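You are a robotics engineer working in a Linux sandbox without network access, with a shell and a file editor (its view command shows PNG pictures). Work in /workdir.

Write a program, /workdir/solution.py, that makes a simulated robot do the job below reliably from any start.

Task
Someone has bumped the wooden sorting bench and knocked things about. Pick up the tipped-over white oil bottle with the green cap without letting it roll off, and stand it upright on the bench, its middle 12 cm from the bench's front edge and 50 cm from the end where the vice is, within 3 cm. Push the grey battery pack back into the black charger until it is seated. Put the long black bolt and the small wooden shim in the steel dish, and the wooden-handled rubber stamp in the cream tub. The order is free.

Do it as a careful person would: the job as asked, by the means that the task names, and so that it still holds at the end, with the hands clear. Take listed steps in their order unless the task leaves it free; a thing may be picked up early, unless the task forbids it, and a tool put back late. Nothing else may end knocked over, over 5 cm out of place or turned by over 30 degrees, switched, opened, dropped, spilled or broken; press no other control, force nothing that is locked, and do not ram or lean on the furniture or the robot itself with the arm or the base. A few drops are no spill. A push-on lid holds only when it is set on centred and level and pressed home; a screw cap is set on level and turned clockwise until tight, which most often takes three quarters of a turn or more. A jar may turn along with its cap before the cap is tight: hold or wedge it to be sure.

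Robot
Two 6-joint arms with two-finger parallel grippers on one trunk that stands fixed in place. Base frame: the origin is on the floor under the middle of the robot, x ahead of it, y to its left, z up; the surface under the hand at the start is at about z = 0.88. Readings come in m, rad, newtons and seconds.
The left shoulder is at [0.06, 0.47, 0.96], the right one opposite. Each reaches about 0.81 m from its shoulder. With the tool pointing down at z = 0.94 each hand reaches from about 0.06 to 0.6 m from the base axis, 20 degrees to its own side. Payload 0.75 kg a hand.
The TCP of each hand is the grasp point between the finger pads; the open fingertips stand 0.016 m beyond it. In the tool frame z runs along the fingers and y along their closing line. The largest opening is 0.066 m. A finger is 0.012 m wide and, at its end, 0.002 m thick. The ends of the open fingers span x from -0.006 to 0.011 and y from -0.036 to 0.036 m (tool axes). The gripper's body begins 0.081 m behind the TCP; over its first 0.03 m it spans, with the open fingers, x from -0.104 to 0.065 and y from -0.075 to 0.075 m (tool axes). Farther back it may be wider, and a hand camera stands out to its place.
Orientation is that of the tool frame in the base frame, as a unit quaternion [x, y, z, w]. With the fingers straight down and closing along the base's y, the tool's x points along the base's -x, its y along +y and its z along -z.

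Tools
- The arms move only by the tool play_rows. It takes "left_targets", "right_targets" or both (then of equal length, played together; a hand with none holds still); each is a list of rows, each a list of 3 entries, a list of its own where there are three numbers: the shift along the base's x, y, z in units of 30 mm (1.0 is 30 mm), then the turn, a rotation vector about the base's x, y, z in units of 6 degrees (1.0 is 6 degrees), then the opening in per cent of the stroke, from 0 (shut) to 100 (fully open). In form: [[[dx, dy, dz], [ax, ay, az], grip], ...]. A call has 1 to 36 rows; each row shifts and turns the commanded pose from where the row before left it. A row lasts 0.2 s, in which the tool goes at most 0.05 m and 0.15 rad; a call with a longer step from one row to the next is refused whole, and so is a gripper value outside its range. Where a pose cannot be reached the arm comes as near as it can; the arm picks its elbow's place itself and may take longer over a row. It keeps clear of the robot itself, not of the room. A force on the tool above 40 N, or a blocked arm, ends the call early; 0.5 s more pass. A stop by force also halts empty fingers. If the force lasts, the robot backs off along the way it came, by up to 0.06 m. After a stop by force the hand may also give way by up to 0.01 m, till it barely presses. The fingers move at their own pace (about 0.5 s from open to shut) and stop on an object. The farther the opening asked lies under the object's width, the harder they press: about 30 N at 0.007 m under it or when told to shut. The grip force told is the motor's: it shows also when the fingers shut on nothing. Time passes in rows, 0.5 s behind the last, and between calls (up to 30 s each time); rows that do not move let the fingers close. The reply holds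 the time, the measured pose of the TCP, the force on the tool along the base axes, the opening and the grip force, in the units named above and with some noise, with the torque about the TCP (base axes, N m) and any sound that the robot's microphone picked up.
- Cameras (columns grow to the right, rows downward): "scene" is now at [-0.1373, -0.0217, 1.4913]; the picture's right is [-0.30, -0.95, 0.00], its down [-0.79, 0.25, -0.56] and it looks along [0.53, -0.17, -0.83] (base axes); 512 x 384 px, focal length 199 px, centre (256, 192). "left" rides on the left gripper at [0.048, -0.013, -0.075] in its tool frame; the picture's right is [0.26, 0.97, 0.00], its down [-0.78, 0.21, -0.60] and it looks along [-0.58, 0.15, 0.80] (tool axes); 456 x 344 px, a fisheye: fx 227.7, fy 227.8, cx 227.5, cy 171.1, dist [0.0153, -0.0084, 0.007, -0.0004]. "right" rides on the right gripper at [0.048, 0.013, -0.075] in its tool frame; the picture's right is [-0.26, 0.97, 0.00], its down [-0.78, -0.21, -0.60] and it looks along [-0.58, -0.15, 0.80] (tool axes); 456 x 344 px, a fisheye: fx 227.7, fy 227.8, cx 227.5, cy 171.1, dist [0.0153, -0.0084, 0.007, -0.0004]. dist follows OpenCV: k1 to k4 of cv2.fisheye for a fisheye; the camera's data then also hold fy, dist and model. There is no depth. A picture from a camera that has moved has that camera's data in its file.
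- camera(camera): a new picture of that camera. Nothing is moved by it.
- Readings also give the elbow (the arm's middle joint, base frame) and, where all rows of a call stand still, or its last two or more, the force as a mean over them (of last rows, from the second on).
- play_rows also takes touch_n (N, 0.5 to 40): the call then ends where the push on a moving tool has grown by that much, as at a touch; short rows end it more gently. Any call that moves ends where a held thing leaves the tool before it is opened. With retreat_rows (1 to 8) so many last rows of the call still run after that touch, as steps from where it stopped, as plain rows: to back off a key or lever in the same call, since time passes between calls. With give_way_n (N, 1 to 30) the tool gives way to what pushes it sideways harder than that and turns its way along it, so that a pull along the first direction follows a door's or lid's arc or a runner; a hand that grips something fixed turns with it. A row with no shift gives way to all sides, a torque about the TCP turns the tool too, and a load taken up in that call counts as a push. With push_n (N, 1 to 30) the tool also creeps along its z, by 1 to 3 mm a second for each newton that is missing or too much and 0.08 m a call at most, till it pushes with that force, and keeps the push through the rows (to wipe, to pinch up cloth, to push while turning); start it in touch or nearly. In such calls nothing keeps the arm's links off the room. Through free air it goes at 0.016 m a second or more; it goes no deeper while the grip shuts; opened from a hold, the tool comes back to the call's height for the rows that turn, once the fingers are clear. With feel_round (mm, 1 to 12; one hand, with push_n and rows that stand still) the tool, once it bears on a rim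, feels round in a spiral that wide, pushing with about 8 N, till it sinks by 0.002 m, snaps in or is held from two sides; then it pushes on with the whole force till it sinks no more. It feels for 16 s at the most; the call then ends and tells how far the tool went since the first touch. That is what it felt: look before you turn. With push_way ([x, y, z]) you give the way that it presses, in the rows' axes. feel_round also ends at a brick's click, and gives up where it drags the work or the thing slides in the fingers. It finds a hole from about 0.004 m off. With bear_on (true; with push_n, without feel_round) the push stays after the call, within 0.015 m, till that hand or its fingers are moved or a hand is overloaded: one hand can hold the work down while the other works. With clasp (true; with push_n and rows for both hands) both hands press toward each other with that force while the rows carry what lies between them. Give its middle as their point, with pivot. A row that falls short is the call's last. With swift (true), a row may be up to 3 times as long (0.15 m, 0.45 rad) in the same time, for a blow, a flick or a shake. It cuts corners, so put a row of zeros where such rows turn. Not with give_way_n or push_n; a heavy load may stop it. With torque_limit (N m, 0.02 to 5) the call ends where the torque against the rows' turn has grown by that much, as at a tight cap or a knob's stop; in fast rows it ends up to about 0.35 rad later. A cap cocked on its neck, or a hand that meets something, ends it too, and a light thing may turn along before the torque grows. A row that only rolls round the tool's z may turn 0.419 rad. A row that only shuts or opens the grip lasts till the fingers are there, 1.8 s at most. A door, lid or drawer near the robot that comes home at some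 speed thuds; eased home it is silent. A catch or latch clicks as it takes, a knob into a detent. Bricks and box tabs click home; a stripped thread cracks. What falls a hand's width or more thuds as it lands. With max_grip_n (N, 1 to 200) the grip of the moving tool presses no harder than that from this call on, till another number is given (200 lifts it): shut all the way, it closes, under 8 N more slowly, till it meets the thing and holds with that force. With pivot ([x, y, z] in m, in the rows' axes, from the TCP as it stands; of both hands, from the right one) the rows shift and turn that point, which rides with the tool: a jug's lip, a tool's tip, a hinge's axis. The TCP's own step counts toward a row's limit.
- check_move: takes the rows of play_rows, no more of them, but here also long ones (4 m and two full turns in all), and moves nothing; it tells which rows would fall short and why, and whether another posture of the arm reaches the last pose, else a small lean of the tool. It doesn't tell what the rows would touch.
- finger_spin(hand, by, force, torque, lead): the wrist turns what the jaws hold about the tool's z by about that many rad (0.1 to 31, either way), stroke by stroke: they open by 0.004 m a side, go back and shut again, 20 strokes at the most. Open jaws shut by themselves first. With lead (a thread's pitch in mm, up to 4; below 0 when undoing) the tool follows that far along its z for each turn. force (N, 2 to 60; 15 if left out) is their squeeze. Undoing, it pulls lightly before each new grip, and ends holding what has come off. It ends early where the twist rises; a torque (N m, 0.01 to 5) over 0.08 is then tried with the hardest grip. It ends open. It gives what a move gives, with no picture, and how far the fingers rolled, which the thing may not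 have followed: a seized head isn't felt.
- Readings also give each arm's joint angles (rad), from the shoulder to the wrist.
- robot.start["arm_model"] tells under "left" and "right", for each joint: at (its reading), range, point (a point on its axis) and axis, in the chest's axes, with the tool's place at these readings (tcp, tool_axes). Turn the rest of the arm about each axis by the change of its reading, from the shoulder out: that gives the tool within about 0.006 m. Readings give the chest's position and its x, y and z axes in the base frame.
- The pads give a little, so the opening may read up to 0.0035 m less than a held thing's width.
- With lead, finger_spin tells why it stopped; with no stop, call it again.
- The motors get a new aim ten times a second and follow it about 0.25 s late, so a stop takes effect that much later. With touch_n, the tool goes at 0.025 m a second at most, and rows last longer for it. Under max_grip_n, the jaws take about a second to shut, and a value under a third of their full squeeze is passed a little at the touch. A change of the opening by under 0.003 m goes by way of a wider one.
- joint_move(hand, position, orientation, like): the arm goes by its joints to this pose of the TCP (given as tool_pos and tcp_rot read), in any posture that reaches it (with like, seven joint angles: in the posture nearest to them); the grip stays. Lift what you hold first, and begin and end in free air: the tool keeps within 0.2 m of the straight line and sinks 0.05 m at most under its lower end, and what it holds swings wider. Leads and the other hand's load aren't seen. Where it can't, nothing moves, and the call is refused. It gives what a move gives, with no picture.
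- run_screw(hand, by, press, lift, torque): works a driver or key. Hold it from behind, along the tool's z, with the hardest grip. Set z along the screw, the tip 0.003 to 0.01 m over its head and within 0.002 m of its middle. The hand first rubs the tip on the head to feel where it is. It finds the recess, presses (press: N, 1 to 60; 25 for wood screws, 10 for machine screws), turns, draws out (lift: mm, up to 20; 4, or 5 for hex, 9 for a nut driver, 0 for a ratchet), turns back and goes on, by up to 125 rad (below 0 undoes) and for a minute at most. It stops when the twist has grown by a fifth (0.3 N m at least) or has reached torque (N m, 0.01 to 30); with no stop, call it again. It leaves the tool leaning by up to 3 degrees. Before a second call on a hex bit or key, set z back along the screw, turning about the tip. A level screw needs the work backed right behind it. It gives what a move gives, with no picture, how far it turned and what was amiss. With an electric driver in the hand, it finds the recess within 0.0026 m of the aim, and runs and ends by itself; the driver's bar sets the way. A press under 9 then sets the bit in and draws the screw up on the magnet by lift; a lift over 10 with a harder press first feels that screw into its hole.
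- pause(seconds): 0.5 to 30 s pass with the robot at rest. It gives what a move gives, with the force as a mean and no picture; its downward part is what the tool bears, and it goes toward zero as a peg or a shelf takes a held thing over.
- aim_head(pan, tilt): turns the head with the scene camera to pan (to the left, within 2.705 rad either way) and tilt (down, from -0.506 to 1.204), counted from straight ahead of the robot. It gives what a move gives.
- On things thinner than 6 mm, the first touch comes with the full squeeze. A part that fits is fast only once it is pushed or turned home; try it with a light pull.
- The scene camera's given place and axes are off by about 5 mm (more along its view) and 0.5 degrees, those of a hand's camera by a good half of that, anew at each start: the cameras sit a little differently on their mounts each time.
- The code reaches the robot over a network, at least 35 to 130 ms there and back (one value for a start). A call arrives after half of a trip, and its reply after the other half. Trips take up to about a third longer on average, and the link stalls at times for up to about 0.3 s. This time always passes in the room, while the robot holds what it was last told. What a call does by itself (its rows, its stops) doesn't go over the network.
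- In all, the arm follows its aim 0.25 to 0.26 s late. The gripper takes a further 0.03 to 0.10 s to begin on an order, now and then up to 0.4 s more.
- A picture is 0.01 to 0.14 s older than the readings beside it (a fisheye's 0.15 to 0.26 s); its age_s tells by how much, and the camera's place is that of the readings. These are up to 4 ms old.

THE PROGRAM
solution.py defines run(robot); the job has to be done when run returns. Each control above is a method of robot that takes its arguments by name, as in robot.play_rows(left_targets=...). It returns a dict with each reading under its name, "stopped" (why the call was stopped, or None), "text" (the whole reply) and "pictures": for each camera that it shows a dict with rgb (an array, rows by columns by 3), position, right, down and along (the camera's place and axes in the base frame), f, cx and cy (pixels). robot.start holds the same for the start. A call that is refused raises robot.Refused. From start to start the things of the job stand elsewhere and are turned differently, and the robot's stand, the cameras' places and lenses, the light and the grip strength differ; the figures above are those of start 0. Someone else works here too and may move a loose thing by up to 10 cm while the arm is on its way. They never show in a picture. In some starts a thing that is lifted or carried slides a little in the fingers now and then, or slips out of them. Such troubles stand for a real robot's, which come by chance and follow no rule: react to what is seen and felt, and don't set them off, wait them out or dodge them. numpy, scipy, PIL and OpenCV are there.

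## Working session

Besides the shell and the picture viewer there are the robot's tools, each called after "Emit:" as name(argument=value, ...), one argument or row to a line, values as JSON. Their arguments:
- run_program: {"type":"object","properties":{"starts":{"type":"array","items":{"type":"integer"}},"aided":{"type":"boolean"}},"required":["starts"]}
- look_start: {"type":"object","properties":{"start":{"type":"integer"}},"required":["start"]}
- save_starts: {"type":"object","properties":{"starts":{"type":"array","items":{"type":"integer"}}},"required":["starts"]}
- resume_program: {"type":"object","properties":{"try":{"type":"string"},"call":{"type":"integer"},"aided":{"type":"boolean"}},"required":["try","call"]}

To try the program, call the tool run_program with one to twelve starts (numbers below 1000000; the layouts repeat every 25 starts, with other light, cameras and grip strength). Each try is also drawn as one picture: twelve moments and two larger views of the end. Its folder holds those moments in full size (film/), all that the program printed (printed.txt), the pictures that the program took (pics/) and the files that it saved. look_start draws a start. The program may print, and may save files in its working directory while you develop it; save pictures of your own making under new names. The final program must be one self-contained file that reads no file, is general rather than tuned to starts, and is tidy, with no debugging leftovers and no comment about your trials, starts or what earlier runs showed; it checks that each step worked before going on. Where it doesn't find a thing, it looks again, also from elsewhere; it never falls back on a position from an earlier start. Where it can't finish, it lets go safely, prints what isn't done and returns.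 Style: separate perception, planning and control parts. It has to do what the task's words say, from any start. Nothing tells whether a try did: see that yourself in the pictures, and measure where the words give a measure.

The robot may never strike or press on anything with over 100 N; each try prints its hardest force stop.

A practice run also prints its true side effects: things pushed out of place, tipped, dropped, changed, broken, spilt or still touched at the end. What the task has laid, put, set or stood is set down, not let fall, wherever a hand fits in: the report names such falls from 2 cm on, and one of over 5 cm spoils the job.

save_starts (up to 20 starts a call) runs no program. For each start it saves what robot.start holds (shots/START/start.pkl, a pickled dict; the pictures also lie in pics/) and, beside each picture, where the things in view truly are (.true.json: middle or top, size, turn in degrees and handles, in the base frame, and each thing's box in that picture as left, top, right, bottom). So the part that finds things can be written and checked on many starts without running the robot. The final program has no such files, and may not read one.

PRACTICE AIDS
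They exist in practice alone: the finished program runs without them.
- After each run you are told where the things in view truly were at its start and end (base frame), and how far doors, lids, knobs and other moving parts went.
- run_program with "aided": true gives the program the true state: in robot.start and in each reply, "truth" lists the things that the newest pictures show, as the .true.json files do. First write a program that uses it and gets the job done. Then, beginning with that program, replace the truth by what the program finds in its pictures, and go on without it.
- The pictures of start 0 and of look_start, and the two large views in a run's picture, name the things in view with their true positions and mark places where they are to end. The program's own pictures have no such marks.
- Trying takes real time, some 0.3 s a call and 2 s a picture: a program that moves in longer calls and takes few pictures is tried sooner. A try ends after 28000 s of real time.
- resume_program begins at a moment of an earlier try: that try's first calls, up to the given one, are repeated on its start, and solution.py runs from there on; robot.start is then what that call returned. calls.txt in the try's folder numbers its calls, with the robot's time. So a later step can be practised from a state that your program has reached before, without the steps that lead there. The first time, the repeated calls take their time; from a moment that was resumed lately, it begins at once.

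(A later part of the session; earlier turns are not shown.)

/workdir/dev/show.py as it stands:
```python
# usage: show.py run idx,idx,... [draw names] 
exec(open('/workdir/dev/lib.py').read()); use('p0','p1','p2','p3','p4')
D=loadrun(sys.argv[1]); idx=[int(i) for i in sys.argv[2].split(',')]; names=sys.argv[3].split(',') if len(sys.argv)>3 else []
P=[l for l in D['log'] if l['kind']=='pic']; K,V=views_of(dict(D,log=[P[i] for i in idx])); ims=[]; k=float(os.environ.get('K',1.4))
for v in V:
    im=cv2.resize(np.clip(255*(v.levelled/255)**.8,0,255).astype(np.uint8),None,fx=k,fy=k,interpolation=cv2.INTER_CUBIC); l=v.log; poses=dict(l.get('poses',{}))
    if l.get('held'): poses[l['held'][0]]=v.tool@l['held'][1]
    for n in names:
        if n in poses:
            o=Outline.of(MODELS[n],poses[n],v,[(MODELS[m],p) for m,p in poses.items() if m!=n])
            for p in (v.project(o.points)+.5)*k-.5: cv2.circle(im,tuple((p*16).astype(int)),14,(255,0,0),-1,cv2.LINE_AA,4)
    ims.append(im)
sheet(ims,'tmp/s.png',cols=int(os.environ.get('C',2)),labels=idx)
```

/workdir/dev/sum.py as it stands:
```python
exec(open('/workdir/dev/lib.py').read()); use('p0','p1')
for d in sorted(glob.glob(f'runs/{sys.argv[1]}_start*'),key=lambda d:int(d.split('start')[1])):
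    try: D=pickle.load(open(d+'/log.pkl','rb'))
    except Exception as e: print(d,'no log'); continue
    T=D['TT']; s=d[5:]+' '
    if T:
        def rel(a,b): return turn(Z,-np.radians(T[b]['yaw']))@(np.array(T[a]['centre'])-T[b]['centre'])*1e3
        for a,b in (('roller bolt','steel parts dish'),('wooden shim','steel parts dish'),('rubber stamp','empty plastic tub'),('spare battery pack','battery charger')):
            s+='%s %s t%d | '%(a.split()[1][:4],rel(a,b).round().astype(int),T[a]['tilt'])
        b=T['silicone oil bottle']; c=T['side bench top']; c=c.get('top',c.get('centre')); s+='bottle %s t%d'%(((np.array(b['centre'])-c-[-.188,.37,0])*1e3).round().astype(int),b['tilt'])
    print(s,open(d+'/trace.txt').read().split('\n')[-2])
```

Emit:
run_program(
  starts=[209,211,212,213,214,215,229,235],
  aided=true,
)

```text
start 209: the program ran to its end; ended at 510 s after 227 calls; force stops 0; side effects: none; picture: runs/024_start209/film.png
truly, at the start (base frame, m): battery charger middle [0.617, -0.087, 0.904], turned -87.0 degrees; roller bolt middle [0.482, 0.145, 0.884], turned -90.0 degrees; steel parts dish middle [0.681, 0.095, 0.901], turned -130.0 degrees; wooden shim middle [0.386, -0.038, 0.89], turned 166.0 degrees; silicone oil bottle middle [0.444, -0.237, 0.902], turned 2.0 degrees; side bench top top [0.638, -0.32, 0.88], turned -90.0 degrees; rubber stamp middle [0.45, -0.12, 0.919], turned -90.0 degrees; empty plastic tub middle [0.51, 0.274, 0.91], turned -155.0 degrees; spare battery pack middle [0.39, 0.13, 0.907], turned -90.0 degrees; motor test switch middle [0.53, -0.6, 0.951], turned to 0.0 degrees (shut 0.0, open 60.0); ink pad middle [0.41, -0.48, 0.888], turned -90.0 degrees; vice jaw middle [0.333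, 0.42, 0.95], slid to -0.0 (shut 0.0, open 0.08); vice screw bar middle [0.258, 0.42, 0.926], turned to -0.0 degrees (shut 0.0, open 200.0); yellow flywheel guard middle [0.621, -0.816, 0.97], turned to -0.0 degrees (shut 0.0, open 100.0); motor flywheel middle [0.645, -0.775, 0.95], turned to 0.0 degrees (shut 0.0, open 360.0)
truly, at the end (base frame, m): battery charger middle [0.617, -0.087, 0.904], turned -87.0 degrees; roller bolt middle [0.679, 0.096, 0.899], turned 38.0 degrees; steel parts dish middle [0.681, 0.095, 0.901], turned -130.0 degrees; wooden shim middle [0.678, 0.093, 0.911], turned 165.0 degrees; silicone oil bottle middle [0.45, 0.047, 0.941], turned 29.0 degrees; side bench top top [0.638, -0.32, 0.88], turned -90.0 degrees; rubber stamp middle [0.514, 0.269, 0.923], turned -18.0 degrees; empty plastic tub middle [0.51, 0.274, 0.91], turned -155.0 degrees; vice screw bar middle [0.258, 0.42, 0.926], turned to -0.0 degrees (shut 0.0, open 200.0); vice jaw middle [0.333, 0.42, 0.95], slid to -0.0 (shut 0.0, open 0.08); ink pad middle [0.41, -0.48, 0.888], turned -90.0 degrees; motor test switch middle [0.53, -0.6, 0.951], turned to 0.0 degrees (shut 0.0, open 60.0)
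truly, parts that move: motor test switch turns from 0 (shut) to 60 (open) degrees: 0 at the start, 0 to 0 on the way, 0 at the end; vice jaw slides from 0 (shut) to 80 (open) mm: -0 at the start, -0 to -0 on the way, -0 at the end; vice screw bar turns from 0 (shut) to 200 (open) degrees: -0 at the start, -0 to -0 on the way, -0 at the end; yellow flywheel guard turns from 0 (shut) to 100 (open) degrees: -0 at the start, -0 to -0 on the way, -0 at the end; motor flywheel turns from 0 (shut) to 360 (open) degrees: 0 at the start, 0 to 0 on the way, 0 at the end; second left small parts cabinet drawer slides from 0 (shut) to 125 (open) mm: 0 at the start, 0 to 0 on the way, 0 at the end; second second small parts cabinet drawer slides from 0 (shut) to 125 (open) mm: 0 at the start, 0 to 0 on the way, 0 at the end; top left small parts cabinet drawer slides from 0 (shut) to 125 (open) mm: 0 at the start, 0 to 0 on the way, 0 at the end

start 211: the program ran to its end; ended at 469 s after 207 calls; force stops 0; side effects: none; picture: runs/024_start211/film.png
truly, at the start (base frame, m): battery charger middle [0.628, -0.218, 0.911], turned 138.0 degrees; roller bolt middle [0.382, -0.055, 0.884], turned -90.0 degrees; steel parts dish middle [0.601, -0.044, 0.901], turned 175.0 degrees; wooden shim middle [0.323, -0.242, 0.89], turned -8.0 degrees; silicone oil bottle middle [0.344, -0.437, 0.902], turned 2.0 degrees; side bench top top [0.538, -0.52, 0.88], turned -90.0 degrees; rubber stamp middle [0.35, -0.319, 0.919], turned -90.0 degrees; empty plastic tub middle [0.401, 0.064, 0.91], turned -78.0 degrees; spare battery pack middle [0.29, -0.07, 0.907], turned -90.0 degrees; vice jaw middle [0.233, 0.22, 0.95], slid to -0.0 (shut 0.0, open 0.08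); vice screw bar middle [0.158, 0.22, 0.926], turned to -0.0 degrees (shut 0.0, open 200.0); lid middle [0.344, -0.494, 0.902], turned 2.0 degrees
truly, at the end (base frame, m): battery charger middle [0.625, -0.217, 0.911], turned 138.0 degrees; roller bolt middle [0.568, -0.05, 0.899], turned -55.0 degrees; steel parts dish middle [0.601, -0.044, 0.901], turned 175.0 degrees; wooden shim middle [0.609, -0.047, 0.901], turned 67.0 degrees; silicone oil bottle middle [0.349, -0.153, 0.941], turned 164.0 degrees; side bench top top [0.538, -0.52, 0.88], turned -90.0 degrees; rubber stamp middle [0.401, 0.064, 0.923], turned -45.0 degrees; empty plastic tub middle [0.401, 0.064, 0.91], turned -78.0 degrees; ink pad middle [0.31, -0.68, 0.888], turned -90.0 degrees; motor test switch middle [0.43, -0.8, 0.951], turned to 0.0 degrees (shut 0.0, open 60.0); parts scale tare button middle [0.464, -0.555, 0.899], slid to -0.0 (shut 0.0, open 0.002)
truly, parts that move: vice jaw slides from 0 (shut) to 80 (open) mm: -0 at the start, -0 to -0 on the way, -0 at the end; vice screw bar turns from 0 (shut) to 200 (open) degrees: -0 at the start, -0 to -0 on the way, -0 at the end; motor test switch turns from 0 (shut) to 60 (open) degrees: 0 at the start, 0 to 0 on the way, 0 at the end; second left small parts cabinet drawer slides from 0 (shut) to 125 (open) mm: 0 at the start, 0 to 0 on the way, 0 at the end; second second small parts cabinet drawer slides from 0 (shut) to 125 (open) mm: 0 at the start, 0 to 0 on the way, 0 at the end; top left small parts cabinet drawer slides from 0 (shut) to 125 (open) mm: 0 at the start, 0 to 0 on the way, 0 at the end; top second small parts cabinet drawer slides from 0 (shut) to 125 (open) mm: 0 at the start, 0 to 0 on the way, 0 at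 the end; third left small parts cabinet drawer slides from 0 (shut) to 125 (open) mm: 0 at the start, 0 to 0 on the way, 0 at the end

start 212: the program ran to its end; ended at 470 s after 214 calls; force stops 0; side effects: none; picture: runs/024_start212/film.png
truly, at the start (base frame, m): battery charger middle [0.646, -0.237, 0.904], turned 59.0 degrees; roller bolt middle [0.432, -0.005, 0.884], turned -90.0 degrees; steel parts dish middle [0.624, -0.054, 0.901], turned -67.0 degrees; wooden shim middle [0.343, -0.147, 0.89], turned -46.0 degrees; silicone oil bottle middle [0.394, -0.387, 0.902], turned 2.0 degrees; side bench top top [0.588, -0.47, 0.88], turned -90.0 degrees; rubber stamp middle [0.4, -0.269, 0.919], turned -90.0 degrees; empty plastic tub middle [0.493, 0.127, 0.91], turned -102.0 degrees; vice jaw middle [0.283, 0.27, 0.95], slid to -0.0 (shut 0.0, open 0.08); vice screw bar middle [0.208, 0.27, 0.926], turned to -0.0 degrees (shut 0.0, open 200.0); spare battery pack middle [0.34, -0.02, 0.907], turned -90.0 degrees; lid middle [0.394, -0.444, 0.902], turned 2.0 degrees
truly, at the end (base frame, m): battery charger middle [0.648, -0.242, 0.904], turned 58.0 degrees; roller bolt middle [0.62, -0.076, 0.899], turned 130.0 degrees; steel parts dish middle [0.624, -0.054, 0.901], turned -67.0 degrees; wooden shim middle [0.622, -0.049, 0.904], turned 33.0 degrees; silicone oil bottle middle [0.4, -0.103, 0.941], turned 29.0 degrees; side bench top top [0.588, -0.47, 0.88], turned -90.0 degrees; rubber stamp middle [0.486, 0.127, 0.923], turned -165.0 degrees; empty plastic tub middle [0.493, 0.127, 0.91], turned -102.0 degrees; ink pad middle [0.36, -0.63, 0.888], turned -90.0 degrees; motor test switch middle [0.48, -0.75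, 0.951], turned to 0.0 degrees (shut 0.0, open 60.0); parts scale tare button middle [0.514, -0.505, 0.899], slid to -0.0 (shut 0.0, open 0.002); vice jaw middle [0.283, 0.27, 0.95], slid to -0.0 (shut 0.0, open 0.08); vice screw bar middle [0.208, 0.27, 0.926], turned to -0.0 degrees (shut 0.0, open 200.0)
truly, parts that move: vice jaw slides from 0 (shut) to 80 (open) mm: -0 at the start, -0 to -0 on the way, -0 at the end; vice screw bar turns from 0 (shut) to 200 (open) degrees: -0 at the start, -0 to -0 on the way, -0 at the end; motor test switch turns from 0 (shut) to 60 (open) degrees: 0 at the start, 0 to 0 on the way, 0 at the end; second left small parts cabinet drawer slides from 0 (shut) to 125 (open) mm: 0 at the start, 0 to 0 on the way, 0 at the end; top left small parts cabinet drawer slides from 0 (shut) to 125 (open) mm: 0 at the start, 0 to 0 on the way, 0 at the end; second second small parts cabinet drawer slides from 0 (shut) to 125 (open) mm: 0 at the start, 0 to 0 on the way, 0 at the end; top second small parts cabinet drawer slides from 0 (shut) to 125 (open) mm: 0 at the start, 0 to 0 on the way, 0 at the end; top right small parts cabinet drawer slides from 0 (shut) to 125 (open) mm: 0 at the start, 0 to 0 on the way, 0 at the end

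start 213: the program ran to its end; ended at 484 s after 225 calls; force stops 0; side effects: none; picture: runs/024_start213/film.png
truly, at the start (base frame, m): battery charger middle [0.575, -0.217, 0.911], turned -129.0 degrees; roller bolt middle [0.432, -0.005, 0.884], turned -90.0 degrees; steel parts dish middle [0.592, -0.037, 0.901], turned -165.0 degrees; wooden shim middle [0.332, -0.167, 0.89], turned -28.0 degrees; silicone oil bottle middle [0.394, -0.387, 0.902], turned 2.0 degrees; side bench top top [0.588, -0.47, 0.88], turned -90.0 degrees; rubber stamp middle [0.4, -0.269, 0.919], turned -90.0 degrees; empty plastic tub middle [0.459, 0.157, 0.91], turned 38.0 degrees; vice jaw middle [0.283, 0.27, 0.95], slid to -0.0 (shut 0.0, open 0.08); spare battery pack middle [0.34, -0.02, 0.907], turned -90.0 degrees; vice screw bar middle [0.208, 0.27, 0.926], turned to -0.0 degrees (shut 0.0, open 200.0)
truly, at the end (base frame, m): battery charger middle [0.576, -0.216, 0.908], turned -131.0 degrees; roller bolt middle [0.606, -0.044, 0.899], turned 114.0 degrees; steel parts dish middle [0.592, -0.037, 0.901], turned -165.0 degrees; wooden shim middle [0.586, -0.031, 0.901], turned 46.0 degrees; silicone oil bottle middle [0.4, -0.1, 0.941], turned -29.0 degrees; side bench top top [0.588, -0.47, 0.88], turned -90.0 degrees; rubber stamp middle [0.462, 0.161, 0.923], turned -30.0 degrees; empty plastic tub middle [0.459, 0.157, 0.91], turned 38.0 degrees; ink pad middle [0.36, -0.63, 0.888], turned -90.0 degrees; motor test switch middle [0.48, -0.75, 0.951], turned to 0.0 degrees (shut 0.0, open 60.0); parts scale tare button middle [0.514, -0.505, 0.899], slid to -0.0 (shut 0.0, open 0.002)
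truly, parts that move: vice jaw slides from 0 (shut) to 80 (open) mm: -0 at the start, -0 to -0 on the way, -0 at the end; vice screw bar turns from 0 (shut) to 200 (open) degrees: -0 at the start, -0 to -0 on the way, -0 at the end; motor test switch turns from 0 (shut) to 60 (open) degrees: 0 at the start, 0 to 0 on the way, 0 at the end; top left small parts cabinet drawer slides from 0 (shut) to 125 (open) mm: 0 at the start, 0 to 0 on the way, 0 at the end; second left small parts cabinet drawer slides from 0 (shut) to 125 (open) mm: 0 at the start, 0 to 0 on the way, 0 at the end; top second small parts cabinet drawer slides from 0 (shut) to 125 (open) mm: 0 at the start, 0 to 0 on the way, 0 at the end; top right small parts cabinet drawer slides from 0 (shut) to 125 (open) mm: 0 at the start, 0 to 0 on the way, 0 at the end; second right small parts cabinet drawer slides from 0 (shut) to 125 (open) mm: 0 at the start, 0 to 0 on the way, 0 at the end

start 214: the program ran to its end; ended at 465 s after 207 calls; force stops 0; side effects: none; picture: runs/024_start214/film.png
truly, at the start (base frame, m): battery charger middle [0.599, -0.238, 0.904], turned 1.0 degrees; roller bolt middle [0.382, -0.055, 0.884], turned -90.0 degrees; steel parts dish middle [0.524, -0.07, 0.901], turned -90.0 degrees; wooden shim middle [0.291, -0.289, 0.89], turned 66.0 degrees; silicone oil bottle middle [0.344, -0.437, 0.902], turned 2.0 degrees; side bench top top [0.538, -0.52, 0.88], turned -90.0 degrees; rubber stamp middle [0.35, -0.32, 0.919], turned -90.0 degrees; empty plastic tub middle [0.407, 0.093, 0.91], turned 102.0 degrees; spare battery pack middle [0.29, -0.07, 0.907], turned -90.0 degrees; lid middle [0.344, -0.494, 0.902], turned 2.0 degrees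; vice jaw middle [0.233, 0.22, 0.95], slid to -0.0 (shut 0.0, open 0.08); vice screw bar middle [0.158, 0.22, 0.926], turned to -0.0 degrees (shut 0.0, open 200.0); parts scale middle [0.55, -0.5, 0.889], turned -90.0 degrees
truly, at the end (base frame, m): battery charger middle [0.598, -0.239, 0.904], turned 1.0 degrees; roller bolt middle [0.511, -0.083, 0.899], turned 158.0 degrees; steel parts dish middle [0.524, -0.07, 0.901], turned -90.0 degrees; wooden shim middle [0.528, -0.074, 0.91], turned -162.0 degrees; silicone oil bottle middle [0.35, -0.155, 0.941], turned -30.0 degrees; side bench top top [0.538, -0.52, 0.88], turned -90.0 degrees; rubber stamp middle [0.408, 0.093, 0.923], turned 166.0 degrees; empty plastic tub middle [0.407, 0.093, 0.91], turned 102.0 degrees; ink pad middle [0.31, -0.68, 0.888], turned -90.0 degrees; motor test switch middle [0.43, -0.8, 0.951], turned to 0.0 degrees (shut 0.0, open 60.0); parts scale tare button middle [0.464, -0.555, 0.899], slid to -0.0 (shut 0.0, open 0.002)
truly, parts that move: vice jaw slides from 0 (shut) to 80 (open) mm: -0 at the start, -0 to -0 on the way, -0 at the end; vice screw bar turns from 0 (shut) to 200 (open) degrees: -0 at the start, -0 to -0 on the way, -0 at the end; motor test switch turns from 0 (shut) to 60 (open) degrees: 0 at the start, 0 to 0 on the way, 0 at the end; second left small parts cabinet drawer slides from 0 (shut) to 125 (open) mm: 0 at the start, 0 to 0 on the way, 0 at the end; second second small parts cabinet drawer slides from 0 (shut) to 125 (open) mm: 0 at the start, 0 to 0 on the way, 0 at the end; top left small parts cabinet drawer slides from 0 (shut) to 125 (open) mm: 0 at the start, 0 to 0 on the way, 0 at the end; top second small parts cabinet drawer slides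 from 0 (shut) to 125 (open) mm: 0 at the start, 0 to 0 on the way, 0 at the end; third left small parts cabinet drawer slides from 0 (shut) to 125 (open) mm: 0 at the start, 0 to 0 on the way, 0 at the end

start 215: the program ran to its end; ended at 599 s after 249 calls; force stops 0; side effects: none; picture: runs/024_start215/film.png
truly, at the start (base frame, m): battery charger middle [0.702, -0.166, 0.912], turned 172.0 degrees; roller bolt middle [0.482, 0.045, 0.884], turned -90.0 degrees; steel parts dish middle [0.608, -0.005, 0.901], turned 89.0 degrees; wooden shim middle [0.397, -0.092, 0.89], turned -157.0 degrees; silicone oil bottle middle [0.444, -0.337, 0.902], turned 2.0 degrees; side bench top top [0.638, -0.42, 0.88], turned -90.0 degrees; rubber stamp middle [0.45, -0.22, 0.919], turned -90.0 degrees; empty plastic tub middle [0.491, 0.172, 0.91], turned -131.0 degrees; spare battery pack middle [0.39, 0.03, 0.907], turned -90.0 degrees; vice jaw middle [0.333, 0.32, 0.95], slid to -0.0 (shut 0.0, open 0.08); vice screw bar middle [0.258, 0.32, 0.926], turned to -0.0 degrees (shut 0.0, open 200.0); lid middle [0.444, -0.394, 0.902], turned 2.0 degrees
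truly, at the end (base frame, m): battery charger middle [0.7, -0.166, 0.911], turned 171.0 degrees; roller bolt middle [0.599, 0.005, 0.898], turned -125.0 degrees; steel parts dish middle [0.608, -0.005, 0.901], turned 89.0 degrees; wooden shim middle [0.6, 0.011, 0.91], turned -158.0 degrees; silicone oil bottle middle [0.449, -0.052, 0.941], turned 14.0 degrees; side bench top top [0.638, -0.42, 0.88], turned -90.0 degrees; rubber stamp middle [0.493, 0.175, 0.923], turned 89.0 degrees; empty plastic tub middle [0.491, 0.172, 0.91], turned -131.0 degrees; ink pad middle [0.41, -0.58, 0.888], turned -90.0 degrees; motor test switch middle [0.53, -0.7, 0.951], turned to 0.0 degrees (shut 0.0, open 60.0); vice screw bar middle [0.258, 0.32, 0.926], turned to -0.0 degrees (shut 0.0, open 200.0); vice jaw middle [0.333, 0.32, 0.95], slid to -0.0 (shut 0.0, open 0.08)
truly, parts that move: vice jaw slides from 0 (shut) to 80 (open) mm: -0 at the start, -0 to -0 on the way, -0 at the end; vice screw bar turns from 0 (shut) to 200 (open) degrees: -0 at the start, -0 to -0 on the way, -0 at the end; motor test switch turns from 0 (shut) to 60 (open) degrees: 0 at the start, 0 to 0 on the way, 0 at the end; top left small parts cabinet drawer slides from 0 (shut) to 125 (open) mm: 0 at the start, 0 to 0 on the way, 0 at the end; second left small parts cabinet drawer slides from 0 (shut) to 125 (open) mm: 0 at the start, 0 to 0 on the way, 0 at the end; top second small parts cabinet drawer slides from 0 (shut) to 125 (open) mm: 0 at the start, 0 to 0 on the way, 0 at the end; left side bench drawer slides from 0 (shut) to 385 (open) mm: 0 at the start, 0 to 0 on the way, 0 at the end; second third small parts cabinet drawer slides from 0 (shut) to 125 (open) mm: 0 at the start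, 0 to 0 on the way, 0 at the end

start 229: the program ran to its end; ended at 1011 s after 420 calls; force stops 0; side effects: none; picture: runs/024_start229/film.png
truly, at the start (base frame, m): battery charger middle [0.67, -0.394, 0.92], turned 67.0 degrees; roller bolt middle [0.382, -0.055, 0.884], turned -90.0 degrees; steel parts dish middle [0.535, -0.092, 0.901], turned -20.0 degrees; wooden shim middle [0.316, -0.174, 0.89], turned -115.0 degrees; silicone oil bottle middle [0.344, -0.437, 0.902], turned 2.0 degrees; side bench top top [0.538, -0.52, 0.88], turned -90.0 degrees; rubber stamp middle [0.35, -0.32, 0.919], turned -90.0 degrees; empty plastic tub middle [0.321, 0.048, 0.91], turned 152.0 degrees; lid middle [0.344, -0.494, 0.902], turned 2.0 degrees; vice jaw middle [0.233, 0.22, 0.95], slid to -0.0 (shut 0.0, open 0.08); spare battery pack middle [0.29, -0.07, 0.907], turned -90.0 degrees; vice screw bar middle [0.158, 0.22, 0.926], turned to -0.0 degrees (shut 0.0, open 200.0); parts scale middle [0.548, -0.502, 0.889], turned -91.0 degrees; battery charger cord middle [0.659, -0.282, 0.916]
truly, at the end (base frame, m): battery charger middle [0.656, -0.369, 0.92], turned 75.0 degrees; roller bolt middle [0.523, -0.105, 0.898], turned 158.0 degrees; steel parts dish middle [0.535, -0.092, 0.901], turned -20.0 degrees; wooden shim middle [0.534, -0.091, 0.91], turned 15.0 degrees; silicone oil bottle middle [0.352, -0.152, 0.941], turned 86.0 degrees; side bench top top [0.538, -0.52, 0.88], turned -90.0 degrees; rubber stamp middle [0.321, 0.047, 0.923], turned -30.0 degrees; empty plastic tub middle [0.321, 0.048, 0.91], turned 152.0 degrees; ink pad middle [0.31, -0.68, 0.888], turned -90.0 degrees; motor test switch middle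 [0.43, -0.8, 0.951], turned to 0.0 degrees (shut 0.0, open 60.0); parts scale tare button middle [0.462, -0.556, 0.899], slid to -0.0 (shut 0.0, open 0.002)
truly, parts that move: vice jaw slides from 0 (shut) to 80 (open) mm: -0 at the start, -0 to -0 on the way, -0 at the end; vice screw bar turns from 0 (shut) to 200 (open) degrees: -0 at the start, -0 to -0 on the way, -0 at the end; motor test switch turns from 0 (shut) to 60 (open) degrees: 0 at the start, 0 to 0 on the way, 0 at the end; second second small parts cabinet drawer slides from 0 (shut) to 125 (open) mm: 0 at the start, 0 to 0 on the way, 0 at the end; second left small parts cabinet drawer slides from 0 (shut) to 125 (open) mm: 0 at the start, 0 to 0 on the way, 0 at the end; top second small parts cabinet drawer slides from 0 (shut) to 125 (open) mm: 0 at the start, 0 to 0 on the way, 0 at the end; top left small parts cabinet drawer slides from 0 (shut) to 125 (open) mm: 0 at the start, 0 to 0 on the way, 0 at the end; third second small parts cabinet drawer slides from 0 (shut) to 125 (open) mm: 0 at the start, 0 to 0 on the way, 0 at the end
Starting the step afresh: the dish is not where it was.
Starting the step afresh: the dish is not where it was.
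Starting the step afresh: the arm stopped: stopped in row 8 (right hand): the held thing left the tool; the commanded pose is now the measured one.
While freeing the right hand: the stamp is no longer between the fingers.
Starting the step afresh: the tub is not where it was.
Starting the step afresh: the arm stopped: stopped in row 16 (right hand): the held thing left the tool; the commanded pose is now the measured one.
While freeing the right hand: the bottle is no longer between the fingers.
Starting the step afresh: the arm stopped: stopped in row 6 (right hand): the held thing left the tool; the commanded pose is now the measured one.
While freeing the right hand: the bottle is no longer between the fingers.

start 235: the program ran to its end; ended at 774 s after 325 calls; force stops 1, the hardest at 40 N; side effects: none; picture: runs/024_start235/film.png
truly, at the start (base frame, m): battery charger middle [0.688, -0.333, 0.92], turned 63.0 degrees; roller bolt middle [0.432, -0.005, 0.884], turned -90.0 degrees; steel parts dish middle [0.655, -0.061, 0.901], turned -48.0 degrees; wooden shim middle [0.352, -0.108, 0.89], turned -28.0 degrees; silicone oil bottle middle [0.394, -0.387, 0.902], turned 2.0 degrees; side bench top top [0.588, -0.47, 0.88], turned -90.0 degrees; rubber stamp middle [0.4, -0.269, 0.919], turned -90.0 degrees; empty plastic tub middle [0.501, 0.111, 0.91], turned 87.0 degrees; vice jaw middle [0.283, 0.27, 0.95], slid to -0.0 (shut 0.0, open 0.08); ink pad middle [0.36, -0.63, 0.888], turned -90.0 degrees; vice screw bar middle [0.208, 0.27, 0.926], turned to -0.0 degrees (shut 0.0, open 200.0); motor test switch middle [0.48, -0.75, 0.951], turned to 0.0 degrees (shut 0.0, open 60.0); lid middle [0.394, -0.444, 0.902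], turned 2.0 degrees
truly, at the end (base frame, m): battery charger middle [0.699, -0.314, 0.92], turned 70.0 degrees; roller bolt middle [0.644, -0.085, 0.899], turned 128.0 degrees; steel parts dish middle [0.655, -0.061, 0.901], turned -48.0 degrees; wooden shim middle [0.652, -0.056, 0.904], turned -145.0 degrees; silicone oil bottle middle [0.4, -0.1, 0.941], turned 104.0 degrees; side bench top top [0.588, -0.47, 0.88], turned -90.0 degrees; rubber stamp middle [0.507, 0.113, 0.923], turned -164.0 degrees; empty plastic tub middle [0.501, 0.111, 0.91], turned 87.0 degrees; ink pad middle [0.36, -0.63, 0.888], turned -90.0 degrees; motor test switch middle [0.48, -0.75, 0.951], turned to 0.0 degrees (shut 0.0, open 60.0); parts scale tare button middle [0.513, -0.505, 0.899], slid to -0.0 (shut 0.0, open 0.002); vice jaw middle [0.283, 0.27, 0.95], slid to -0.0 (shut 0.0, open 0.08)
truly, parts that move: vice jaw slides from 0 (shut) to 80 (open) mm: -0 at the start, -0 to -0 on the way, -0 at the end; vice screw bar turns from 0 (shut) to 200 (open) degrees: -0 at the start, -0 to -0 on the way, -0 at the end; motor test switch turns from 0 (shut) to 60 (open) degrees: 0 at the start, 0 to 0 on the way, 0 at the end; second left small parts cabinet drawer slides from 0 (shut) to 125 (open) mm: 0 at the start, 0 to 0 on the way, 0 at the end; top left small parts cabinet drawer slides from 0 (shut) to 125 (open) mm: 0 at the start, 0 to 0 on the way, 0 at the end; second second small parts cabinet drawer slides from 0 (shut) to 125 (open) mm: 0 at the start, 0 to 0 on the way, 0 at the end; top second small parts cabinet drawer slides from 0 (shut) to 125 (open) mm: 0 at the start, 0 to 0 on the way, 0 at the end; top right small parts cabinet drawer slides from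 0 (shut) to 125 (open) mm: 0 at the start, 0 to 0 on the way, 0 at the end
Starting the step afresh: the arm stopped: stopped in row 4 (right hand): the force on the tool passed its limit at 40 N (the readings are from after the stop); the commanded pose is now the measured one.
Starting the step afresh: the loaded charger is not where it was.
```

```bash
cd /workdir; python3 dev/sum.py 024; sort -k2 -n tmp/mon.txt | tail -2; grep -v "look #.*corr \[[^]]*\]$" runs/024_start229/trace.txt | cut -c1-190 | sed -n '40,175p'
```

```text
024_start209 bolt [ 1 -2 -2] t86 | shim [ 3 -1 10] t8 | stam [-2  6 13] t0 | batt [ 0 20 23] t0 | bottle [ 0 -3 61] t0 calls 227 pics 78 real 400 t 509.9
024_start211 bolt [32  9 -2] t86 | shim [-8  2  0] t82 | stam [ 0  0 13] t0 | batt [ 0 18 24] t5 | bottle [-1 -3 61] t0 calls 207 pics 72 real 389 t 468.9
024_start212 bolt [ 19 -12  -2] t86 | shim [-5  0  3] t0 | stam [ 1 -7 13] t0 | batt [ 0 21 23] t0 | bottle [ 0 -3 61] t0 calls 214 pics 74 real 390 t 469.9
024_start213 bolt [-12  10  -2] t86 | shim [ 4 -7  0] t82 | stam [ 5  1 13] t0 | batt [ 1 19 24] t4 | bottle [ 0  0 61] t0 calls 225 pics 75 real 400 t 483.5
024_start214 bolt [ 13 -13  -2] t86 | shim [4 4 9] t5 | stam [ 0 -1 13] t0 | batt [ 0 20 23] t0 | bottle [ 0 -5 61] t0 calls 207 pics 71 real 385 t 465.1
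024_start215 bolt [10  9 -3] t87 | shim [16  8  9] t8 | stam [-4  0 13] t0 | batt [-1 17 25] t6 | bottle [-1 -2 61] t0 calls 249 pics 85 real 447 t 598.5
024_start229 bolt [ -7 -16  -3] t86 | shim [-1  1  9] t6 | stam [ 0  1 13] t0 | batt [-20  24   0] t90 | bottle [ 2 -2 61] t0 calls 420 pics 156 real 711 t 1010.8
024_start235 bolt [ 10 -24  -2] t86 | shim [-6  1  3] t0 | stam [ 2 -6 13] t0 | batt [-19  24   0] t90 | bottle [ 0  0 61] t0 calls 325 pics 113 real 609 t 773.8
bash: line 81: setsid: command not found
[103 t=263] grip right
   look #44 corr [-0.1 -0.5 -0.8 -4.2 -0.  -2.3] shim 0.6 (0.71)
   look #45 corr [ 0.1 -1.1 -0.  -2.8  0.1  0. ] shim 0.5 (0.78)
   held shim score 0.62  gap 11.0
[112 t=277] carry dish right
   held shim score 0.76  gap 10.9
   look #47 corr [ 0.2  0.2 -0.1  0.8 -2.  -2. ] dish 0.2 (0.80)
[119 t=295] release right
[121 t=299] inspect shim right
   confirm shim 5.8 mm score 0.54
[126 t=311] plan
   plan stamp right  cost 0.1 tilt 15 14 q2 2.18 0.96 open 53
[126 t=311] inspect tub right
   confirm tub 3.0 mm score 0.66
[130 t=321] inspect stamp right
   confirm stamp 0.5 mm score 0.78
[134 t=331] plan
   plan stamp right  cost 0.1 tilt 15 14 q2 2.18 0.98 open 53
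[134 t=331] grip right
   look #54 corr [ 0.3  0.6  0.   0.6 -2.   0. ] stamp 0.4 (0.71)
   look #55 corr [ 0.1  0.  -0.3 -2.5 -0.7 -0.1] stamp 0.3 (0.76)
   held stamp score 0.69 ('SLID', [-1.6, 0.1, 8.6, 0.4, -5.1, -0.6]) gap 29.3
[144 t=350] carry tub right
   <145 play_rows> stopped in row 8 (right hand): the held thing left the tool; the commanded pose is now the measured one | []
!! Starting the step afresh: the arm stopped: stopped in row 8 (right hand): the held thing left the tool; the commanded pose is now the measured one.
[145 t=353] free_hands
!! While freeing the right hand: the stamp is no longer between the fingers.
   search 4 False {'stamp': ([0.35, -0.313, 0.918], 0.76)}
[154 t=372] plan
   plan stamp right  cost 0.1 tilt 15 14 q2 2.14 0.98 open 53
[154 t=372] inspect tub right
   confirm tub 0.4 mm score 0.70
[158 t=386] inspect stamp right
   confirm stamp 0.9 mm score 0.82
[162 t=395] plan
   plan stamp right  cost 0.1 tilt 15 14 q2 2.14 0.98 open 53
[162 t=395] grip right
   look #65 corr [ 0.2  0.4  0.4 -0.3 -0.7  0.6] stamp 0.1 (0.69)
   look #66 corr [ 0.3  0.2  0.1 -1.2 -1.9  0.4] stamp 0.0 (0.79)
   held stamp score 0.75  gap 29.9
[172 t=413] carry tub right
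   held stamp score 0.78  gap 29.9
   look #68 corr [-0.4  0.8  0.6  2.9  0.4 -0.2] tub 0.2 (0.78)
[177 t=427] release right
[179 t=433] inspect stamp right
   look #70 corr [ 0.   0.4  0.4  1.5 -0.5 -0.1] LOST tub
   confirm stamp 2.4 mm score 0.51
!! Starting the step afresh: the tub is not where it was.
[184 t=442] free_hands
   search 4 False {'tub': ([0.323, 0.045, 0.909], 0.72)}
[194 t=474] plan
   plan bottle right  cost 1.0 tilt 45 45 q2 2.24 1.16 open 66
[195 t=484] inspect bottle right
   confirm bottle 0.3 mm score 0.85
[199 t=491] plan
   plan bottle right  cost 1.0 tilt 45 45 q2 2.24 1.59 open 66
[199 t=491] grip right
   look #77 corr [-0.3  0.1  0.1  0.2 -0.3 -1.7] bottle 0.4 (0.85)
   look #78 corr [-0.8  0.8  0.4  0.2 -1.1  1.1] bottle 0.2 (0.77)
   held bottle score 0.70  gap 43.8
[208 t=507] carry right
   <209 play_rows> stopped in row 16 (right hand): the held thing left the tool; the commanded pose is now the measured one | []
!! Starting the step afresh: the arm stopped: stopped in row 16 (right hand): the held thing left the tool; the commanded pose is now the measured one.
[209 t=511] free_hands
!! While freeing the right hand: the bottle is no longer between the fingers.
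   search 4 False {'bottle': ([0.4, -0.388, 0.903], 0.77)}
[219 t=531] plan
   plan bottle right  cost 1.0 tilt 45 45 q2 1.82 1.59 open 66
[219 t=531] inspect bottle right
   confirm bottle 0.4 mm score 0.83
[223 t=542] plan
   plan bottle right  cost 1.0 tilt 45 45 q2 1.82 1.59 open 66
[223 t=542] grip right
   look #86 corr [ 0.2  0.3  0.5 -2.2 -0.8 -2.5] bottle 0.2 (0.88)
   look #87 corr [ 0.  0.  0.  0. -0. -0.] bottle 1.7 (0.56)
   held bottle score 0.53 ('SLID', [0.5, 0.1, 1.6, -0.3, -19.8, -0.3]) gap 44.3
[232 t=559] carry right
   held bottle score 0.06  gap 41.5
   held bottle score 0.06  gap 43.2
   <239 play_rows> stopped in row 6 (right hand): the held thing left the tool; the commanded pose is now the measured one | []
!! Starting the step afresh: the arm stopped: stopped in row 6 (right hand): the held thing left the tool; the commanded pose is now the measured one.
[239 t=578] free_hands
!! While freeing the right hand: the bottle is no longer between the fingers.
   search 4 False {'bottle': ([0.374, -0.172, 0.903], 0.84)}
[249 t=600] plan
   plan bottle right  cost 1.1 tilt 35 55 q2 1.67 1.37 open 66
[249 t=600] inspect bottle right
   confirm bottle 0.5 mm score 0.82
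[253 t=612] plan
   plan bottle right  cost 1.1 tilt 35 55 q2 1.67 1.37 open 66
[253 t=612] grip right
   look #97 corr [-0.2 -0.1 -0.1  0.8 -1.8  0.6] bottle 0.1 (0.89)
   look #98 corr [-0.3 -0.9 -0.6 -1.   0.9 -0. ] bottle 0.1 (0.70)
   held bottle score 0.55  gap 45.0
[262 t=630] carry right
   held bottle score 0.37  gap 44.8
   held bottle score 0.38  gap 44.2
[267 t=642] release right
[269 t=645] inspect bottle right
   confirm bottle 1.7 mm score 0.71
[274 t=655] plan
   plan charger right  cost 4.4 tilt 45 65 q2 1.36 0.98 open 66
[274 t=655] inspect charger right
   confirm charger 5.1 mm score 0.75
[278 t=664] plan
   plan charger right  cost 4.3 tilt 45 65 q2 1.35 0.93 open 66
[278 t=664] roll right
[278 t=664] grip right
   look #106 corr [-0.1  0.4  0.7  0.5 -1.8 -0.9] charger 1.6 (0.89)
   look #107 corr [ 0.3  0.2  0.3  1.3 -0.8 -1.8] charger 0.5 (0.72)
[292 t=702] release right
   search 4 False {'charger': ([0.659, -0.343, 0.911], 0.49)}
[303 t=728] inspect charger right
   confirm charger 11.3 mm score 0.73
[307 t=737] plan
   plan battery right  cost 1.5 tilt 20 29 q2 1.62 1.20 open 66
[307 t=737] inspect charger right
   confirm charger 1.1 mm score 0.70
[313 t=749] inspect battery right
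   confirm battery 1.0 mm score 0.78
[317 t=759] plan
   plan battery right  cost 1.5 tilt 20 29 q2 1.61 1.21 open 66
[317 t=759] grip right
   look #119 corr [-0.5 -0.4 -0.1 -0.2  0.2  0.3] battery 0.2 (0.76)
   look #120 corr [ 0.2 -0.3 -0.2 -0.7 -0.2  0.1] battery 0.1 (0.74)
   held battery score 0.68  gap 49.7
[325 t=772] seat charger right
[325 t=772] carry charger right
   held battery score 0.18  gap 49.7
   look #122 corr [0. 0. 0. 0. 0. 0.] charger 1.3 (0.69)
   held battery score 0.18  gap 49.7
   look #123 corr [ 0.  0.  0.  0.  0. -0.] charger 0.1 (0.66)
   probe [-1.6  0.7 25.1]
   probe [-1.3 -0.4 21. ]
   probe [-0.8 -0.  16.1]
[336 t=794] push_home right
```

```bash
cd /workdir; K=1.0 C=4 python3 dev/show.py 024_start229 88,89,90,99,100,101,121,122 bottle,battery,charger; grep -v "look #.*corr \[[^]]*\]$" runs/024_start235/trace.txt | cut -c1-190 | sed -n '/plan charger/,$p'
```

```text
   plan charger right  cost 5.1 tilt 55 67 q2 1.22 0.79 open 66
[165 t=384] inspect charger right
   confirm charger 0.7 mm score 0.72
[169 t=394] plan
   plan charger right  cost 5.2 tilt 55 67 q2 1.22 0.89 open 66
[169 t=394] roll right
[169 t=394] grip right
   look #63 corr [-0.1 -0.6 -1.3 -1.9  3.3 -0.8] charger 0.8 (0.79)
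   look #64 corr [ 0.9 -0.8  0.8  0.3 -2.7 -2.2] charger 1.0 (0.73)
[181 t=428] release right
   search 4 False {'charger': ([0.684, -0.302, 0.917], 0.76)}
[192 t=452] inspect charger right
   confirm charger 0.6 mm score 0.72
[196 t=462] plan
   plan battery right  cost 1.5 tilt 20 29 q2 1.26 1.03 open 66
[196 t=462] inspect charger right
   confirm charger 1.0 mm score 0.74
[202 t=474] inspect battery right
   confirm battery 1.0 mm score 0.74
[206 t=486] plan
   plan battery right  cost 1.4 tilt 20 29 q2 1.25 1.02 open 66
[206 t=486] grip right
   look #76 corr [-0.1 -0.2 -0.2 -0.9 -2.5  0.6] battery 0.4 (0.77)
   look #77 corr [ 0.6 -0.4  0.3 -0.  -2.1 -1.2] battery 0.2 (0.70)
   held battery score 0.53  gap 49.2
[215 t=501] seat charger right
[215 t=501] carry charger right
   held battery score 0.40  gap 49.2
   look #79 corr [ 0.  0.  0. -0. -0. -0.] charger 0.8 (0.71)
   held battery score 0.38  gap 49.2
   look #80 corr [ 0.  0. -0.  0.  0. -0.] charger 1.0 (0.60)
   probe [-1.4 -0.1 27.2]
   probe [ 1.1  0.6 26.4]
   probe [ 0.1  1.6 15.2]
[226 t=522] push_home right
   <228 play_rows> None | ['heard: snap']
[229 t=528] release right
[231 t=533] inspect battery right
   confirm battery 3.7 mm score 0.73
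[236 t=540] plan
   plan loaded charger right  cost 6.5 tilt 23 57 q2 0.75 1.31 open 66
[236 t=540] inspect loaded charger right
   confirm loaded charger 4.1 mm score 0.74
[240 t=550] plan
   plan loaded charger right  cost 6.9 tilt 27 59 q2 0.98 1.46 open 66
[240 t=550] roll right
[240 t=550] grip right
   look #85 corr [ 0.  0.  0. -0. -0. -0.] loaded charger 0.3 (0.74)
   look #86 corr [ 0.  0.  0.  0. -0. -0.] loaded charger 1.7 (0.60)
   <248 play_rows> stopped in row 4 (right hand): the force on the tool passed its limit at 40 N (the readings are from after the stop); the commanded pose is now the measured one | []
!! Starting the step afresh: the arm stopped: stopped in row 4 (right hand): the force on the tool passed its limit at 40 N (the readings are from after the stop); the commanded pose is now 
[248 t=569] free_hands
[248 t=569] plan
   plan loaded charger right  cost 6.9 tilt 27 59 q2 0.97 1.46 open 66
[248 t=569] inspect loaded charger right
   look #87 corr [ 0.3 -0.1  0.3  0.3 -1.2 -1.4] LOST loaded charger
!! Starting the step afresh: the loaded charger is not where it was.
[252 t=577] free_hands
   search 4 False {'loaded charger': ([0.696, -0.29, 0.923], 0.65)}
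[260 t=593] plan
   plan loaded charger right  cost 8.6 tilt 40 68 q2 0.94 1.52 open 66
[260 t=593] inspect loaded charger right
   confirm loaded charger 2.2 mm score 0.68
[264 t=607] plan
   plan loaded charger right  cost 8.6 tilt 35 61 q2 0.81 1.55 open 66
[264 t=607] roll right
[264 t=607] grip right
   look #95 corr [-0.   0.2 -0.3 -0.6 -1.   0.1] loaded charger 0.9 (0.83)
   look #96 corr [-0.1  0.3 -0.4  1.2 -0.7 -1.2] loaded charger 0.5 (0.76)
[276 t=651] release right
   search 4 False {'loaded charger': ([0.705, -0.274, 0.927], 0.64)}
[287 t=677] inspect loaded charger right
   confirm loaded charger 2.4 mm score 0.70
[291 t=688] plan
   plan loaded charger right  cost 6.9 tilt 30 60 q2 0.81 1.51 open 66
[291 t=688] inspect loaded charger right
   confirm loaded charger 2.1 mm score 0.72
[295 t=698] plan
   plan loaded charger right  cost 7.3 tilt 30 60 q2 0.82 1.51 open 66
[295 t=698] roll right
[295 t=698] grip right
   look #105 corr [ 0.  0.  0. -0. -0.  0.] loaded charger 0.6 (0.72)
   look #106 corr [ 0.  0. -0. -0.  0.  0.] loaded charger 0.8 (0.62)
[309 t=734] release right
   search 4 False {'loaded charger': ([0.694, -0.322, 0.92], 0.64)}
[320 t=756] inspect loaded charger right
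   confirm loaded charger 1.0 mm score 0.63
[324 t=767] free_hands
calls 325 pics 113 real 609 t 773.8
```

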